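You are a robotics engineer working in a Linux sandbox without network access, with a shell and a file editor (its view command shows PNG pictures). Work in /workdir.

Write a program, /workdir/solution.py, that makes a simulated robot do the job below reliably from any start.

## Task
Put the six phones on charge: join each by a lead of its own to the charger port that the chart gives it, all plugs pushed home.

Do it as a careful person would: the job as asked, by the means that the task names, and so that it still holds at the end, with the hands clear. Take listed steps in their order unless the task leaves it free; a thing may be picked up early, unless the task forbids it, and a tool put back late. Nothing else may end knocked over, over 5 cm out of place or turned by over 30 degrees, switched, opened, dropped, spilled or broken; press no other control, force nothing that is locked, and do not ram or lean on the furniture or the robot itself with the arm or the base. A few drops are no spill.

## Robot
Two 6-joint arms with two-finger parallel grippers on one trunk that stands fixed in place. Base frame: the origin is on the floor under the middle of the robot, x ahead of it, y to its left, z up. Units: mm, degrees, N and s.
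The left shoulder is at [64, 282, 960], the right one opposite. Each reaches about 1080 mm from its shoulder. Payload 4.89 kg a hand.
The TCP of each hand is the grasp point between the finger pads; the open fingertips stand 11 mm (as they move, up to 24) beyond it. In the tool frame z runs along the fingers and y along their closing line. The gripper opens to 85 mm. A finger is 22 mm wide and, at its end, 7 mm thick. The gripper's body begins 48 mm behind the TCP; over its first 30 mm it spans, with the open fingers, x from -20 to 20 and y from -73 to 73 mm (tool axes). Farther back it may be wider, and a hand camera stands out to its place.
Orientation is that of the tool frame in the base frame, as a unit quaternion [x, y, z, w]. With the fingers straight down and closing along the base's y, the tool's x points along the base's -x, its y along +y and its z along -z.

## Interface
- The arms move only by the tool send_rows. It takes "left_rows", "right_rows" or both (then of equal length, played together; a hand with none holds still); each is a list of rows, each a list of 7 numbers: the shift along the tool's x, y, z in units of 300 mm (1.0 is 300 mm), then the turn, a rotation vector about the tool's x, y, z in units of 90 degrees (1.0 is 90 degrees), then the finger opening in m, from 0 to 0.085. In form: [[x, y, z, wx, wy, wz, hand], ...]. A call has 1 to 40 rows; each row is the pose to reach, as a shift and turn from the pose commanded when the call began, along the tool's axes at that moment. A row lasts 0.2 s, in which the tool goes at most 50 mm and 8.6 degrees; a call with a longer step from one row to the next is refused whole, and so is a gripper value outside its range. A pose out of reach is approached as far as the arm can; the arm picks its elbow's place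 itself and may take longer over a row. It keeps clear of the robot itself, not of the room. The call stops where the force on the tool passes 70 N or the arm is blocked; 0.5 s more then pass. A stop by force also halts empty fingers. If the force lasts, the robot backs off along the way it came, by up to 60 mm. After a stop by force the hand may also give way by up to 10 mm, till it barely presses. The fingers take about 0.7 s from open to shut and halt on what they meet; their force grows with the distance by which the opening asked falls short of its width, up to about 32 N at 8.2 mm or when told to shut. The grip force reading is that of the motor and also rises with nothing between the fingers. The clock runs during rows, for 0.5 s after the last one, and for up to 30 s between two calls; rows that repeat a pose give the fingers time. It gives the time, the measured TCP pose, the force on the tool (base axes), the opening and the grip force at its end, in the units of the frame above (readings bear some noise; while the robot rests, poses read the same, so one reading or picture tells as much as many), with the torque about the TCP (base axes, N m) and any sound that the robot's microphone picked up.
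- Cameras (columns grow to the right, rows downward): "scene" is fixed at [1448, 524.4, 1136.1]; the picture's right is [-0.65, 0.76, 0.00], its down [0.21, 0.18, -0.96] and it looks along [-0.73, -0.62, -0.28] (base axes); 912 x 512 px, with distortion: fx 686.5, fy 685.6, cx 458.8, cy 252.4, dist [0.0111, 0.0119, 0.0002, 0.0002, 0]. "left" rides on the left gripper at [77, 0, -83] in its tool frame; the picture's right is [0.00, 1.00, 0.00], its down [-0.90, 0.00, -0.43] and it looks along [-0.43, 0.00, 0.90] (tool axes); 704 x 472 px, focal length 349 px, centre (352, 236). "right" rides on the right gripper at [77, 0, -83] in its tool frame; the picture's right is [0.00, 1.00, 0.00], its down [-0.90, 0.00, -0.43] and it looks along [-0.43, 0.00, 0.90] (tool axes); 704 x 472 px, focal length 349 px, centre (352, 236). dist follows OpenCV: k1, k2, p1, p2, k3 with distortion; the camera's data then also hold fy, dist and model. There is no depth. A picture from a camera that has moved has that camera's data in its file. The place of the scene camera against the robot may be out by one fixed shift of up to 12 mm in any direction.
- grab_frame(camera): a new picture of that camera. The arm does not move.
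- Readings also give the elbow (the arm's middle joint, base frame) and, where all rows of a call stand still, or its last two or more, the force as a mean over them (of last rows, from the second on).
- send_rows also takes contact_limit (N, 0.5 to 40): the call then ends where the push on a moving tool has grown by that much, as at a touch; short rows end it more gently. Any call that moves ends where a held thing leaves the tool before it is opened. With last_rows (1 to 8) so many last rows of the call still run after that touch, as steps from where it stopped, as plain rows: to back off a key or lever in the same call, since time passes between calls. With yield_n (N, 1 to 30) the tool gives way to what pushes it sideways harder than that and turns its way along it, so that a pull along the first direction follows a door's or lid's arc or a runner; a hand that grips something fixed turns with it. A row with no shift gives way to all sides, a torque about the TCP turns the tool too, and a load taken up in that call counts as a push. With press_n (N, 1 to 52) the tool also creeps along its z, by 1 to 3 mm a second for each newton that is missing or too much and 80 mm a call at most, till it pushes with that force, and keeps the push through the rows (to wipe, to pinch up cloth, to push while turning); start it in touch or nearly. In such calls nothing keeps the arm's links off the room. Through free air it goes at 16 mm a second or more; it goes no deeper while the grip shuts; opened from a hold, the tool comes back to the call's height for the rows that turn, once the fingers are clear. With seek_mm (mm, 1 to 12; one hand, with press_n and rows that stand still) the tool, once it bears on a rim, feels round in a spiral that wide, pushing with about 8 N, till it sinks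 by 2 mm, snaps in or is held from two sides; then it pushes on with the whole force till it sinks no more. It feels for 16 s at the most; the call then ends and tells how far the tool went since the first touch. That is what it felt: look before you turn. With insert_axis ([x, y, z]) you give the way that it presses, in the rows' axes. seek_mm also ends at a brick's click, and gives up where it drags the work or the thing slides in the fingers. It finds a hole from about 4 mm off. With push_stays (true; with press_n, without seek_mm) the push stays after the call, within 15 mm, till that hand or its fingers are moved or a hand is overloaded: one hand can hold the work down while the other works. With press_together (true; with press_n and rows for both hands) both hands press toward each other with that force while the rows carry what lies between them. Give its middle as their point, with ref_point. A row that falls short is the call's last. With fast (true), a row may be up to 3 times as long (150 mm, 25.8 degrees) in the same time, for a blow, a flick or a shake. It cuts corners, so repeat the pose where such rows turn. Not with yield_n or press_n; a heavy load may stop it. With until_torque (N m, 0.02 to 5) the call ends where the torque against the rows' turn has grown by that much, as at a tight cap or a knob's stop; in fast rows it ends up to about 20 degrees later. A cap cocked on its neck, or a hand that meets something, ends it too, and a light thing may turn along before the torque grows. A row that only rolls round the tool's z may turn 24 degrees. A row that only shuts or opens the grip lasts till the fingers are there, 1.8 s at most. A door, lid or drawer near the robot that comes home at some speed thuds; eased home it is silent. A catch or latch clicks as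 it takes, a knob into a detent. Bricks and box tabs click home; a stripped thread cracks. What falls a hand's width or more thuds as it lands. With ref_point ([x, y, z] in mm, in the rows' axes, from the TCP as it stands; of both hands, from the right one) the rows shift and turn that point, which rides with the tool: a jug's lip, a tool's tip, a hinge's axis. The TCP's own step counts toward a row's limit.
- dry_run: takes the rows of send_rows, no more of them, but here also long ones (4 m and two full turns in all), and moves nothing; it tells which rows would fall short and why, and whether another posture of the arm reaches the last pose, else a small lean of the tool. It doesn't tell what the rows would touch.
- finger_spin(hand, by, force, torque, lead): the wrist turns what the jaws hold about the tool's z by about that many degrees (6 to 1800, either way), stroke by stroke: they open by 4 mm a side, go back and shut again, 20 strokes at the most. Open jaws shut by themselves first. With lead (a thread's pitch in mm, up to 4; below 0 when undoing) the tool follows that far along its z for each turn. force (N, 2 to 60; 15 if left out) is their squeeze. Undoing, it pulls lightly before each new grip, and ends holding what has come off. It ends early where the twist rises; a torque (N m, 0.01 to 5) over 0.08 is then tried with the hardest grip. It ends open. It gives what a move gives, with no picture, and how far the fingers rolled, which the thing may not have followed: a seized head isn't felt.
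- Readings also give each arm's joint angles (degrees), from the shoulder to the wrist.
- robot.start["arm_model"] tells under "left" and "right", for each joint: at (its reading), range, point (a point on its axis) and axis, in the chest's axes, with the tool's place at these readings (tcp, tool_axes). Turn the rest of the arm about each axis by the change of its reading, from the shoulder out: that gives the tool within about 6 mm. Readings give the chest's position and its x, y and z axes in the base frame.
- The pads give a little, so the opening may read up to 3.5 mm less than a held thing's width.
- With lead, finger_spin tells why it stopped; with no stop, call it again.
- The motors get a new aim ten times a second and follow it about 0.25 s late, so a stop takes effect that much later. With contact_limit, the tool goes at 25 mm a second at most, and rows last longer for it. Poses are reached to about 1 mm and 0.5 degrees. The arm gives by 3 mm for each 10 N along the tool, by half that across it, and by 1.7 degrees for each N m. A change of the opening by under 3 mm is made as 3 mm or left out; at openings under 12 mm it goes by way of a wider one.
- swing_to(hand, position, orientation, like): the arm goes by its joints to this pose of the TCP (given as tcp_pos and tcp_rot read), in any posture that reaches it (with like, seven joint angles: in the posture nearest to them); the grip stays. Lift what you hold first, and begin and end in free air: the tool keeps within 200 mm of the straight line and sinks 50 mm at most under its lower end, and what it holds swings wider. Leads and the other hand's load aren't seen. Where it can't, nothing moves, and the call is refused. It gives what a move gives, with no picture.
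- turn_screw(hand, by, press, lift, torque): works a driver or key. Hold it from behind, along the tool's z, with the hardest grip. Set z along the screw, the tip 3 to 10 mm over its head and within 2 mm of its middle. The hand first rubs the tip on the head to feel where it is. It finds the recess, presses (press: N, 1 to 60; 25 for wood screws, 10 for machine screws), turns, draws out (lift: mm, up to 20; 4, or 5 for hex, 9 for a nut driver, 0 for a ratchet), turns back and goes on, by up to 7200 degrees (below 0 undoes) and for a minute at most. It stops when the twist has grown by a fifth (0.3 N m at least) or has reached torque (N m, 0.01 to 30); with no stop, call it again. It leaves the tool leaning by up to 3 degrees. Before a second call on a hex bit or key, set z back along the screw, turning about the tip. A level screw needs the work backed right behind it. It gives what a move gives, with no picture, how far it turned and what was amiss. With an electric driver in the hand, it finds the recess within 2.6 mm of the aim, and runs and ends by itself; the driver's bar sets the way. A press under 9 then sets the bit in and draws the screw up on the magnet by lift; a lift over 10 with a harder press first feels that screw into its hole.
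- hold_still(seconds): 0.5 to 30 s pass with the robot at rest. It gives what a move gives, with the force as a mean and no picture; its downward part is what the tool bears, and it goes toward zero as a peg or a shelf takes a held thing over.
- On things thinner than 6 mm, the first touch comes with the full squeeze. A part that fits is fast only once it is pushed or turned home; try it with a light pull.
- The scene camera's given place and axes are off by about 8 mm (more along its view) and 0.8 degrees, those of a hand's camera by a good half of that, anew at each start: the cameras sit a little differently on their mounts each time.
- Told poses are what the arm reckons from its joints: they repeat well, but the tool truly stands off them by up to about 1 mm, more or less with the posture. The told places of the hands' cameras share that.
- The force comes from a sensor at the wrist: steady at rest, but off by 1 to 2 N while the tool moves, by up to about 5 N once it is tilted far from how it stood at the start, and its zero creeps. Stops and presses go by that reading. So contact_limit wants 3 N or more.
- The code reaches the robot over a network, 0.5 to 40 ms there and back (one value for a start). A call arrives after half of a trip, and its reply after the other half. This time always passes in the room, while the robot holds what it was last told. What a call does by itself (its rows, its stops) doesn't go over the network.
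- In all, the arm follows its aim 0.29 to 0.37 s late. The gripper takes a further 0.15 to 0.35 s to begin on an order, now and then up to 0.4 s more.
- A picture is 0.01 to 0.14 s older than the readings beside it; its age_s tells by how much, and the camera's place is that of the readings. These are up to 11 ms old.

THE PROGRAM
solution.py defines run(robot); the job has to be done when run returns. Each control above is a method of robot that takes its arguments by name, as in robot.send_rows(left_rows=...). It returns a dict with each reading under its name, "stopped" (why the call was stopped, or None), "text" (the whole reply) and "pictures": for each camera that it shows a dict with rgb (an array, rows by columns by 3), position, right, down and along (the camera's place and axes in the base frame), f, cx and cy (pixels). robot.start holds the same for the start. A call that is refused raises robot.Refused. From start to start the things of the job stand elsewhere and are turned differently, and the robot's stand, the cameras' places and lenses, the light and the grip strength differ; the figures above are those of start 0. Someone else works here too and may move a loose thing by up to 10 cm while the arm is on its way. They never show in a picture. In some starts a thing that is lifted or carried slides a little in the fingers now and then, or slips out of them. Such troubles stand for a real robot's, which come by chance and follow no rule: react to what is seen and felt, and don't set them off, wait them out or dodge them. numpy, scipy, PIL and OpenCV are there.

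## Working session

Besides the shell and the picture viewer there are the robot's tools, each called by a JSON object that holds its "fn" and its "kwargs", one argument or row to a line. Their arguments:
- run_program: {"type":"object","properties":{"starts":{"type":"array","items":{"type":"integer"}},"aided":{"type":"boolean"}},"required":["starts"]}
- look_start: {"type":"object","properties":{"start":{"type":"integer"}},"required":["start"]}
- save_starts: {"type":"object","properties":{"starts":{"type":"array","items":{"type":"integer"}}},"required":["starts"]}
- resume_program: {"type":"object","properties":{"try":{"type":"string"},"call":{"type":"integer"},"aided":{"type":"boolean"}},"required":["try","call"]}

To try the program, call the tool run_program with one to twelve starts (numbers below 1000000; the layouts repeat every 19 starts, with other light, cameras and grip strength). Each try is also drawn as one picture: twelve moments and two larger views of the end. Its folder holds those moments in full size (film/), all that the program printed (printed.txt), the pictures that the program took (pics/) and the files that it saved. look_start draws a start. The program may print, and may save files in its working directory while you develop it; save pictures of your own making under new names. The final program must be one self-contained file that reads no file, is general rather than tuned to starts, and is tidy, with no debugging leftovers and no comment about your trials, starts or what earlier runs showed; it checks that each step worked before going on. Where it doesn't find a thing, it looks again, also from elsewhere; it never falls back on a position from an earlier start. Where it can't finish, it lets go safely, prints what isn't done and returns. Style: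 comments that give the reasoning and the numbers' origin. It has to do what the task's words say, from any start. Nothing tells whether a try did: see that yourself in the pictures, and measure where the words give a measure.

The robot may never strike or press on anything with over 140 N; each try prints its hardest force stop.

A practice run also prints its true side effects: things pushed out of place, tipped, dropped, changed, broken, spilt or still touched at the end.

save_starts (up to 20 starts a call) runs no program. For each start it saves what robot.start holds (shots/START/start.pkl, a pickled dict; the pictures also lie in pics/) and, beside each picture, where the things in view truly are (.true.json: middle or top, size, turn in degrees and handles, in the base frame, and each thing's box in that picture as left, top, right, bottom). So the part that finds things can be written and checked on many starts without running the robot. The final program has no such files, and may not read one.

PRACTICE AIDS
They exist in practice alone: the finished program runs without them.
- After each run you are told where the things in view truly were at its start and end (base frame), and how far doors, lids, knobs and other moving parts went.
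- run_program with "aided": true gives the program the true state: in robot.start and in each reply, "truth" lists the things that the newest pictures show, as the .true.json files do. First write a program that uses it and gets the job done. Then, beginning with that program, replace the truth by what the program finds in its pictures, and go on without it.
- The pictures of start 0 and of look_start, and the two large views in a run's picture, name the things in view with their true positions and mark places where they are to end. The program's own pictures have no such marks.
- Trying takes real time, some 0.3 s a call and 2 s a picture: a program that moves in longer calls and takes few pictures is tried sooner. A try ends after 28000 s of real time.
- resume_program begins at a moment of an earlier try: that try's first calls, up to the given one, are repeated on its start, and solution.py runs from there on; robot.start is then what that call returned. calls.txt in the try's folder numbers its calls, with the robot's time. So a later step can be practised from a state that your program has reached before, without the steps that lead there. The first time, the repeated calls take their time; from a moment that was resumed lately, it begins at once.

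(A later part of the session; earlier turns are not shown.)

View /workdir/tmp/m.png

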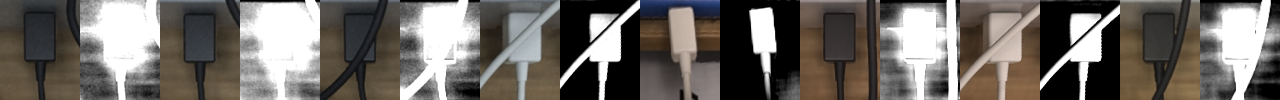

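```bash
cd /workdir; wc -l src/*.py
```

```text
   168 src/10_base.py
   112 src/20_camera.py
   132 src/30_station.py
    97 src/35_chart.py
   304 src/40_plugs.py
   146 src/50_survey.py
   588 src/60_skills.py
   374 src/70_job.py
  1921 total
```

```bash
cd /workdir; cat src/10_base.py src/20_camera.py src/30_station.py
```

```text
"""Put six phones on charge: each by a lead of its own, to the port that the chart names.

The right hand does the work.  It first looks at the station from several sides, works out from
those pictures how its camera really sits on its mount, and measures the table, the ports and the
phones' sockets.  Then it takes the leads one by one, wide plug first, and looks afresh before
every grasp and every insertion.  Units are mm, degrees and N; places are in the base frame.
"""
import contextlib
import functools
import itertools

import cv2
import numpy as np
from scipy.optimize import least_squares, linear_sum_assignment
from scipy.spatial.transform import Rotation
import sys, time, pickle  #D
np.set_printoptions(suppress=True, precision=1, linewidth=200)  #D
LOG = [None]  #D
def log(*a): print(*a, file=LOG[0])  #D

UP = np.array([0.0, 0.0, 1.0])

# The fingers, felt against the table: with a nearly shut grip their tips stand 24.8 mm beyond the
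# TCP and are 22 mm wide and 5.8 mm thick.
FINGER_LENGTH, FINGER_WIDTH, FINGER_THICK = 24.8, 22.0, 5.8


class Trouble(Exception):
    """A step did not work; the message says what was seen or felt."""


def direction(heading):
    """The level unit vector at this angle from the base's x."""
    return np.array([np.cos(np.radians(heading)), np.sin(np.radians(heading)), 0.0])


def wrapped(angle):
    return (angle + 180.0) % 360.0 - 180.0


def hand_frame(heading, pitch=0.0, roll=0.0):
    """Tool axes with the fingers down and the camera's side of the hand toward `heading`.

    Pitch tilts the fingers toward the heading, roll tilts them to the right of it.  At the
    working heading of about 90 degrees, a positive roll thus points them away from the robot.
    """
    ahead = direction(heading)
    upright = np.column_stack([ahead, np.cross(ahead, UP), -UP])
    return upright @ Rotation.from_euler('XY', [-roll, pitch], degrees=True).as_matrix()


class Hand:
    """One arm, moved through poses given in the base frame."""

    def __init__(self, robot, side):
        self.robot, self.side = robot, side
        self.read(robot.start)
        self.aim, self.aim_axes = self.pos, self.axes
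        self.opening = min(self.gap, 85.0)
        chest = np.array(robot.start['chest position'])
        self.shoulder = chest + np.array(robot.start['arm_model'][side]['point'][0])
        self.snaps = 0  # how many plugs were heard to go home
        self.pops = []  # where the hand was when plugs were heard to come out
        self.pressed = False  # whether the last call ended under load

    def read(self, reply):
        self.pos = np.array(reply[self.side + '_tcp_pos'], float)
        self.axes = Rotation.from_quat(reply[self.side + '_tcp_rot']).as_matrix()
        self.force = np.array(reply[self.side + '_force'], float)
        self.gap = float(reply[self.side + '_finger_gap'])

    def forearm(self, pos, axes):
        """Both ends of the right forearm at this pose of the tool, or None if it is out of reach.

        From the arm model: the wrist's last axis lies 242 mm behind the TCP, the arm's plane
        passes 133.8 mm beside it, and a 100 mm link leads on to the forearm.  Upper arm and
        forearm are 425 and 392 mm long; 7 mm are kept in hand, as a straight arm cannot push.
        The last joint cannot bring the hand's heading within 5 degrees of the arm's bearing.
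        """
        wrist = pos - 242.0 * axes[:, 2] - self.shoulder
        bearing = np.arctan2(wrist[1], wrist[0]) - np.arcsin(133.8 / np.hypot(*wrist[:2]))
        outward = direction(np.degrees(bearing))
        link = np.array([-axes[2, 2], axes[:, 2] @ outward])
        out, up = np.array([wrist @ outward, wrist[2]]) - 100.0 * link / np.linalg.norm(link)
        span = np.hypot(out, up)
        twist = np.degrees(np.arctan2(axes[1, 0], axes[0, 0]) - bearing) % 360
        if span > 810.0 or not 10 < twist < 350:
            return None
        rise = np.arctan2(up, out) + np.arccos((425 ** 2 + span ** 2 - 392 ** 2) / (850 * span))
        return (self.shoulder + 425 * (np.cos(rise) * outward + np.sin(rise) * UP),
                self.shoulder + out * outward + up * UP)

    def leaned(self, pos, heading, pitch=0.0, roll=0.0):
        """The wanted axes, leaning away from the robot by as much as it takes to reach `pos`."""
        choices = (Rotation.from_euler('y', -np.arange(0, 51, 2)[:, None], degrees=True).as_matrix()
                   @ hand_frame(heading, pitch, roll))
        return next((axes for axes in choices if self.forearm(pos, axes) is not None), choices[0])

    def send(self, rows, **options):
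        """Play rows of (place, axes, opening); tell whether they ran to their end."""
        table = []
        for pos, axes, opening in rows:
            shift = self.aim_axes.T @ (pos - self.aim) / 300.0
            turn = Rotation.from_matrix(self.aim_axes.T @ axes).as_rotvec(degrees=True) / 90.0
            table.append([*map(float, shift), *map(float, turn), float(opening) / 1000.0])
        try:
            reply = self.robot.send_rows(**{self.side + '_rows': table}, **options)
        except self.robot.Refused as refusal:
            raise Trouble('a move was refused: %s' % refusal)
        self.read(reply)
        heard = ' '.join(line for line in reply['text'].splitlines() if line.startswith('heard'))
        self.snaps += heard.count('snap')
        self.pops += [self.pos] * heard.count('pop')
        self.aim, self.aim_axes, self.opening = rows[-1]
        log('   ', self.side[0], len(rows), 'aim', self.aim, 'at', self.pos, 'F', self.force, 'gap', self.gap, 't', reply['clock'], (reply['stopped'] or '')[:70], [l for l in reply['text'].splitlines() if l.startswith('heard')] or '')  #D
        # Rows count from the commanded pose.  After a stop or a press that is only known from the
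        # readings; otherwise it is nudged toward them, which evens out their 0.3 mm of scatter.
        lost, self.pressed = self.pressed, bool(reply['stopped']) or 'press_n' in options
        share = 1.0 if lost or self.pressed or np.linalg.norm(self.pos - self.aim) > 1 else 0.3
        error = Rotation.from_matrix(self.aim_axes.T @ self.axes).as_rotvec()
        self.aim = self.aim + share * (self.pos - self.aim)
        self.aim_axes = self.aim_axes @ Rotation.from_rotvec(share * error).as_matrix()
        return not reply['stopped']

    def travel(self, *legs, **options):
        """Go through the legs, each made by `leg`; tell whether no stop cut that short."""
        rows, pos, axes, opening = [], self.aim, self.aim_axes, self.opening
        for to, to_axes, to_opening, step, dwell in legs:
            to = pos if to is None else np.asarray(to, float)
            opening = opening if to_opening is None else to_opening
            turn = Rotation.from_matrix(axes.T @ (axes if to_axes is None else to_axes)).as_rotvec()
            count = int(max(1, np.ceil(np.linalg.norm(to - pos) / step),
                            np.ceil(np.degrees(np.linalg.norm(turn)) / min(8.0, 2 * step))))
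            for share in np.arange(1, count + 1) / count:
                rows.append((pos + share * (to - pos),
                             axes @ Rotation.from_rotvec(share * turn).as_matrix(), opening))
            rows += [rows[-1]] * dwell
            pos, axes = rows[-1][:2]
        return all(self.send(rows[first:first + 40], **options)
                   for first in range(0, len(rows), 40))

    def move(self, *legs, turning=False):
        """Like travel, through free air, where the last pose must be reached."""
        goal = [leg_[0] for leg_ in legs if leg_[0] is not None]
        if legs[0][1] is not None and not turning:
            self.turn_toward(legs[0][1])
        if not self.travel(*legs) or (goal and np.linalg.norm(self.pos - goal[-1]) > 4):
            raise Trouble('the %s hand was held up at %s' % (self.side, self.pos.round()))

    def turn_toward(self, axes):
        """Turn on the spot, so that the short way to these axes does not pass the wrist's limit."""
        outward = self.pos - self.shoulder
        bearing = np.degrees(np.arctan2(outward[1], outward[0]) - np.arcsin(133.8 / np.hypot(*outward[:2])))
        now, then = ((np.degrees(np.arctan2(frame[1, 0], frame[0, 0])) - bearing) % 360
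                     for frame in (self.axes, axes))
        if abs(then - now) > 150:
            self.move(leg(self.pos, self.leaned(self.pos, bearing + (now + then) / 2)), turning=True)

    def grip(self, opening):
        self.travel(leg(opening=opening))


def leg(pos=None, axes=None, opening=None, step=45.0, dwell=0):
    """A straight stretch: `step` mm (or twice as many degrees) a row, then `dwell` rows at rest,
    since the arm lags its aim by about two rows and would cut the corner.  What is not given stays
    as it is."""
    return pos, axes, opening, step, dwell


# --------------------------------------------------------------------------------- the camera

class View:
    """One picture of the hand camera; `mount` is the shared correction of that camera's place."""

    def __init__(self, picture, mount):
        self.rgb = np.ascontiguousarray(picture['rgb'][..., :3])
        left, _, right = np.linalg.svd(np.column_stack(
            [picture['right'], picture['down'], picture['along']]))
        self.told_axes, self.told_pos = left @ right, np.array(picture['position'], float)
        self.focal = picture['f']
        # The told centre counts from the picture's corner, OpenCV from the first pixel's middle.
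        self.centre = np.array([picture['cx'], picture['cy']]) - 0.5
        self.mount = mount

    @property
    def pos(self):
        return self.told_pos + self.told_axes @ self.mount[:3]

    @property
    def axes(self):
        return self.told_axes @ Rotation.from_rotvec(self.mount[3:]).as_matrix()

    def project(self, points):
        seen = (np.asarray(points, float) - self.pos) @ self.axes
        return self.focal * seen[..., :2] / np.maximum(seen[..., 2:], 1e-3) + self.centre

    def rays(self, pixels):
        flat = (np.asarray(pixels, float) - self.centre) / self.focal
        rays = np.concatenate([flat, np.ones_like(flat[..., :1])], -1) @ self.axes.T
        return rays / np.linalg.norm(rays, axis=-1, keepdims=True)

    def clear_of_fingers(self):
        """Mask of the pixels that the fingers cover at no opening (they begin at row 275)."""
        mask = np.full(self.rgb.shape[:2], 255, np.uint8)
        outline = [[0, 385], [120, 350], [180, 270], [524, 270], [584, 350], [704, 385],
                   [704, 472], [0, 472]]
        return cv2.fillPoly(mask, [np.array(outline)], 0)

    def clear_of_open_fingers(self):
        mask = self.clear_of_fingers()
        mask[:, 255:450] = 255
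        return mask

    def sample(self, points, image=None):
        """The picture (or a map made from it) as it shows on this grid of places."""
        image = self.rgb.astype(np.float32) if image is None else image
        return cv2.remap(image, self.project(points).astype(np.float32), None, cv2.INTER_LINEAR)


def grid(origin, across, along, columns, rows):
    """Places origin + column * across + row * along, as an array of rows by columns by 3."""
    return (np.asarray(origin, float) + np.asarray(columns)[None, :, None] * across
            + np.asarray(rows)[:, None, None] * along)


def tints(rgb):
    """Log brightness, blueness and greenness.  Shade changes only the first of them."""
    red, green, blue = np.moveaxis(np.log(np.asarray(rgb, np.float32) + 6.0), -1, 0)
    return np.stack([(red + green + blue) / 3, blue - red, green - (red + blue) / 2], -1)


def calibrate(views, mount):
    """Correct `mount` in place, and return the places of the features that it was fitted to.

    The camera sits several mm off its told place, but a plug must meet its port within 1 mm.
    Two sight lines to the same feature must cross; with the hand turned differently between the
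    pictures, that is true for only one shift and turn of the camera on its mount.
    """
    sift = cv2.SIFT_create(1500, 3, 0.012, 10, 1.6, True)
    features = [sift.detectAndCompute(cv2.cvtColor(view.rgb, cv2.COLOR_RGB2GRAY),
                                      view.clear_of_open_fingers()) for view in views]
    pairs = []
    for a, b in itertools.combinations(range(len(views)), 2):
        (points_a, marks_a), (points_b, marks_b) = features[a], features[b]
        if min(len(points_a), len(points_b)) >= 2:
            pairs += [[a, *points_a[best.queryIdx].pt, b, *points_b[best.trainIdx].pt]
                      for best, second in cv2.BFMatcher().knnMatch(marks_a, marks_b, k=2)
                      if best.distance < 0.78 * second.distance]
    pairs = np.array(pairs).reshape(-1, 6)

    def sight_lines(sightings):
        origins, rays = np.empty((len(sightings), 3)), np.empty((len(sightings), 3))
        for index, view in enumerate(views):
            own = sightings[:, 0] == index
            origins[own], rays[own] = view.pos, view.rays(sightings[own, 1:])
        return origins, rays

    def misses(trial, chosen):
        """By how many pixels each pair of sight lines fails to cross."""
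        mount[:] = trial
        (from_a, ray_a), (from_b, ray_b) = sight_lines(chosen[:, :3]), sight_lines(chosen[:, 3:])
        across_a, across_b = np.cross(from_b - from_a, ray_a), np.cross(from_b - from_a, ray_b)
        spread = np.sqrt((across_a ** 2 + across_b ** 2).sum(1)) + 1e-9
        return views[0].focal * (across_a * ray_b).sum(1) / spread

    # 8 mm and 1 degree on the mount can make 20 pixels; false matches drop out as the fit closes in.
    for limit in (20.0, 6.0, 2.5, 1.2):
        kept = pairs[abs(misses(mount.copy(), pairs)) < limit]
        if len(kept) < 60:
            raise Trouble('the pictures share too few features to calibrate the camera')
        mount[:] = least_squares(misses, mount.copy(), args=(kept,), loss='cauchy',
                                 f_scale=limit / 4, x_scale=[1, 1, 1, 0.003, 0.003, 0.003]).x
    log('calibration', len(pairs), len(kept), mount[:3], np.degrees(mount[3:]) * 10, 'median px %.2f' % np.median(abs(misses(mount.copy(), kept))))  #D
    (from_a, ray_a), (from_b, ray_b) = sight_lines(kept[:, :3]), sight_lines(kept[:, 3:])
    normal = np.cross(ray_a, ray_b)
    square = (normal ** 2).sum(1)
    depth = (np.cross(from_b - from_a, ray_b) * normal).sum(1) / (square + 1e-12)
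    # Sight lines less than 15 degrees apart tell little of the depth.
    return (from_a + depth[:, None] * ray_a)[square > np.sin(np.radians(15)) ** 2]


# -------------------------------------------------------------------------------- the station

# The furniture, measured with the calibrated camera.  Heights count from the table top, and
# "ahead" from the line of the phones' front ends toward the leads.
PHONE_PITCH, PHONE_WIDTH, PHONE_LENGTH, PHONE_TOP = 78.0, 66.5, 146.0, 75.0
SOCKET_SIZE, SOCKET_HEIGHT = (9.6, 3.8), 70.0
PORT_PITCH, PORT_SIZE, PORT_HEIGHT = 48.0, (13.4, 5.6), 27.0
CHARGER_AHEAD, CHARGER_LENGTH, CHARGER_TOP = 48.0, 298.0, 44.0
AXIS_DROP = 0.9  # a seated plug bears no load this far under the middle of the dark opening
USUAL_TABLE = 740.0  # a work table's height: for the first rough look, until it is measured


def wood_tint(tint):
    """The commonest tint among these pixels: that of the table, which fills most of them."""
    tint = tint.reshape(-1, 3)
    wood = np.median(tint, 0)
    for reach in (0.3, 0.15, 0.1):
        near = np.hypot(*(tint[:, 1:] - wood[1:]).T) < reach
        wood = np.median(tint[near], 0) if near.any() else wood
    return wood


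def find_rack(view, table):
    """Middle of the phones' front line and the heading in which their sockets face, or None.

    Seen from above, the rack is a comb: six bars that are not wood, with wood between them.
    """
    step = 2.0
    below = np.append(view.pos[:2], table + PHONE_TOP)
    columns, rows = np.arange(-400, 400, step), np.arange(-400, 160, step)
    comb = np.zeros((int(PHONE_LENGTH / step) + 7, int(6 * PHONE_PITCH / step) + 1), np.float32)
    across = (np.arange(comb.shape[1]) * step) % PHONE_PITCH - PHONE_PITCH / 2
    bars = abs(across) < PHONE_WIDTH / 2
    comb[3:-4, bars] = 1
    comb = np.where(comb > 0, 1 / comb.sum(), -1 / (comb == 0).sum()).astype(np.float32)
    best = (0.25, None)  # a rack in plain view scores over 0.5
    wood = None
    for heading in np.arange(70.0, 110.5, 1.0):
        places = grid(below, direction(heading - 90), direction(heading), columns, rows)
        seen = view.sample(places, view.clear_of_open_fingers()) > 250
        tint = tints(view.sample(places))
        wood = wood_tint(tint[seen]) if wood is None else wood
        foreign = np.clip(np.hypot(*np.moveaxis(tint[..., 1:] - wood[1:], -1, 0)) / 0.3, 0, 1)
        scores = cv2.matchTemplate(np.where(seen, foreign, 0.5).astype(np.float32), comb,
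                                   cv2.TM_CCORR)
        _, score, _, (column, row) = cv2.minMaxLoc(scores)
        if score > best[0]:
            best = (score, (places[row + comb.shape[0] - 4, column + comb.shape[1] // 2], heading))
    log('rack', best)  #D
    return best[1]


def find_hole(views, guess, heading, size, reach):
    """Middle of the dark opening of this size on an upright face near `guess`, and its contrast.

    Each picture is laid onto trial faces.  Only on the true one do they all show, at the same
    place, a box that is darker than each of its four borders.  `reach` bounds the search across,
    ahead and up.
    """
    step, border = 0.25, 1.5
    across, ahead = direction(heading - 90), direction(heading)
    width, height, rim = (int(round(length / step)) | 1 for length in (*size, border))
    aside, above = (width + rim) // 2, (height + rim) // 2
    pad_x, pad_z = aside + rim, above + rim
    columns = np.arange(-int(reach[0] / step) - pad_x, int(reach[0] / step) + pad_x + 1) * step
    rows = np.arange(-int(reach[2] / step) - pad_z, int(reach[2] / step) + pad_z + 1) * step
    maps = [np.log(view.rgb.max(2).astype(np.float32) + 4) for view in views]
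    best = (guess, 0.0)
    for depth in np.arange(-reach[1], reach[1] + step, step):
        places = grid(guess + depth * ahead, across, UP, columns, rows)
        total = 0
        for view, brightness in zip(views, maps):
            face = view.sample(places, brightness)
            box, upright, level = (cv2.blur(face, shape) for shape in
                                   ((width, height), (rim, height), (width, rim)))
            borders = np.array([np.roll(upright, aside, 1), np.roll(upright, -aside, 1),
                                np.roll(level, above, 0), np.roll(level, -above, 0)])
            total = total + (borders.mean(0) + borders.min(0)) / 2 - box
        total = total[pad_z:-pad_z, pad_x:-pad_x] / len(views)
        _, contrast, _, (column, row) = cv2.minMaxLoc(total)
        if contrast > best[1]:
            best = (places[row + pad_z, column + pad_x], contrast)
    return best


def good_views(views, point, heading):
    """Those of the views that show an opening here from near by and from its front."""
    chosen = []
    for view in views:
        sight = view.pos - point
        column, row = view.project(point).round().astype(int)
        rows, columns = view.rgb.shape[:2]
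        if (np.linalg.norm(sight) < 290 and sight @ direction(heading) > 0.4 * np.linalg.norm(sight)
                and 25 < column < columns - 25 and 15 < row < rows - 15
                and view.clear_of_open_fingers()[row + 5, column]):
            chosen.append(view)
    return chosen


class Station:
    """Charger and rack.  The origin is on the table, under the middle of the charger's face."""

    def __init__(self, origin, heading):
        self.origin, self.heading = np.asarray(origin, float), heading
        self.across, self.ahead = direction(heading - 90), direction(heading)
        self.cast = 1.0  # red over blue of a white thing in this camera's pictures

    @property
    def table(self):
        return self.origin[2]

    def at(self, across, ahead, height=0.0):
        return self.origin + across * self.across + ahead * self.ahead + height * UP

    def local(self, points):
        return (np.asarray(points) - self.origin) @ np.column_stack([self.across, self.ahead, UP])

    def holds(self, points, margin=0.0):
        """Which of the points lie within `margin` of the charger, or of the rack with its phones.
        The shelf stands out 5 mm from under the phones, and 13 mm beside them."""
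        across, ahead, height = np.moveaxis(self.local(points), -1, 0)
        return (((abs(across) < CHARGER_LENGTH / 2 + margin) & (ahead < margin)
                 & (height < CHARGER_TOP + margin))
                | ((abs(across) < 3 * PHONE_PITCH + 7 + margin) & (ahead < 5 - CHARGER_AHEAD + margin)
                   & (height < PHONE_TOP + margin)))

    def hides(self, eye, places):
        """Which of these places on the table the furniture hides from that eye."""
        rise = (eye - places) / (eye[2] - places[..., 2:])
        return np.any([self.holds(places + height * rise, 2.0) for height in (0, 20, 39, 55, 71)], 0)
```

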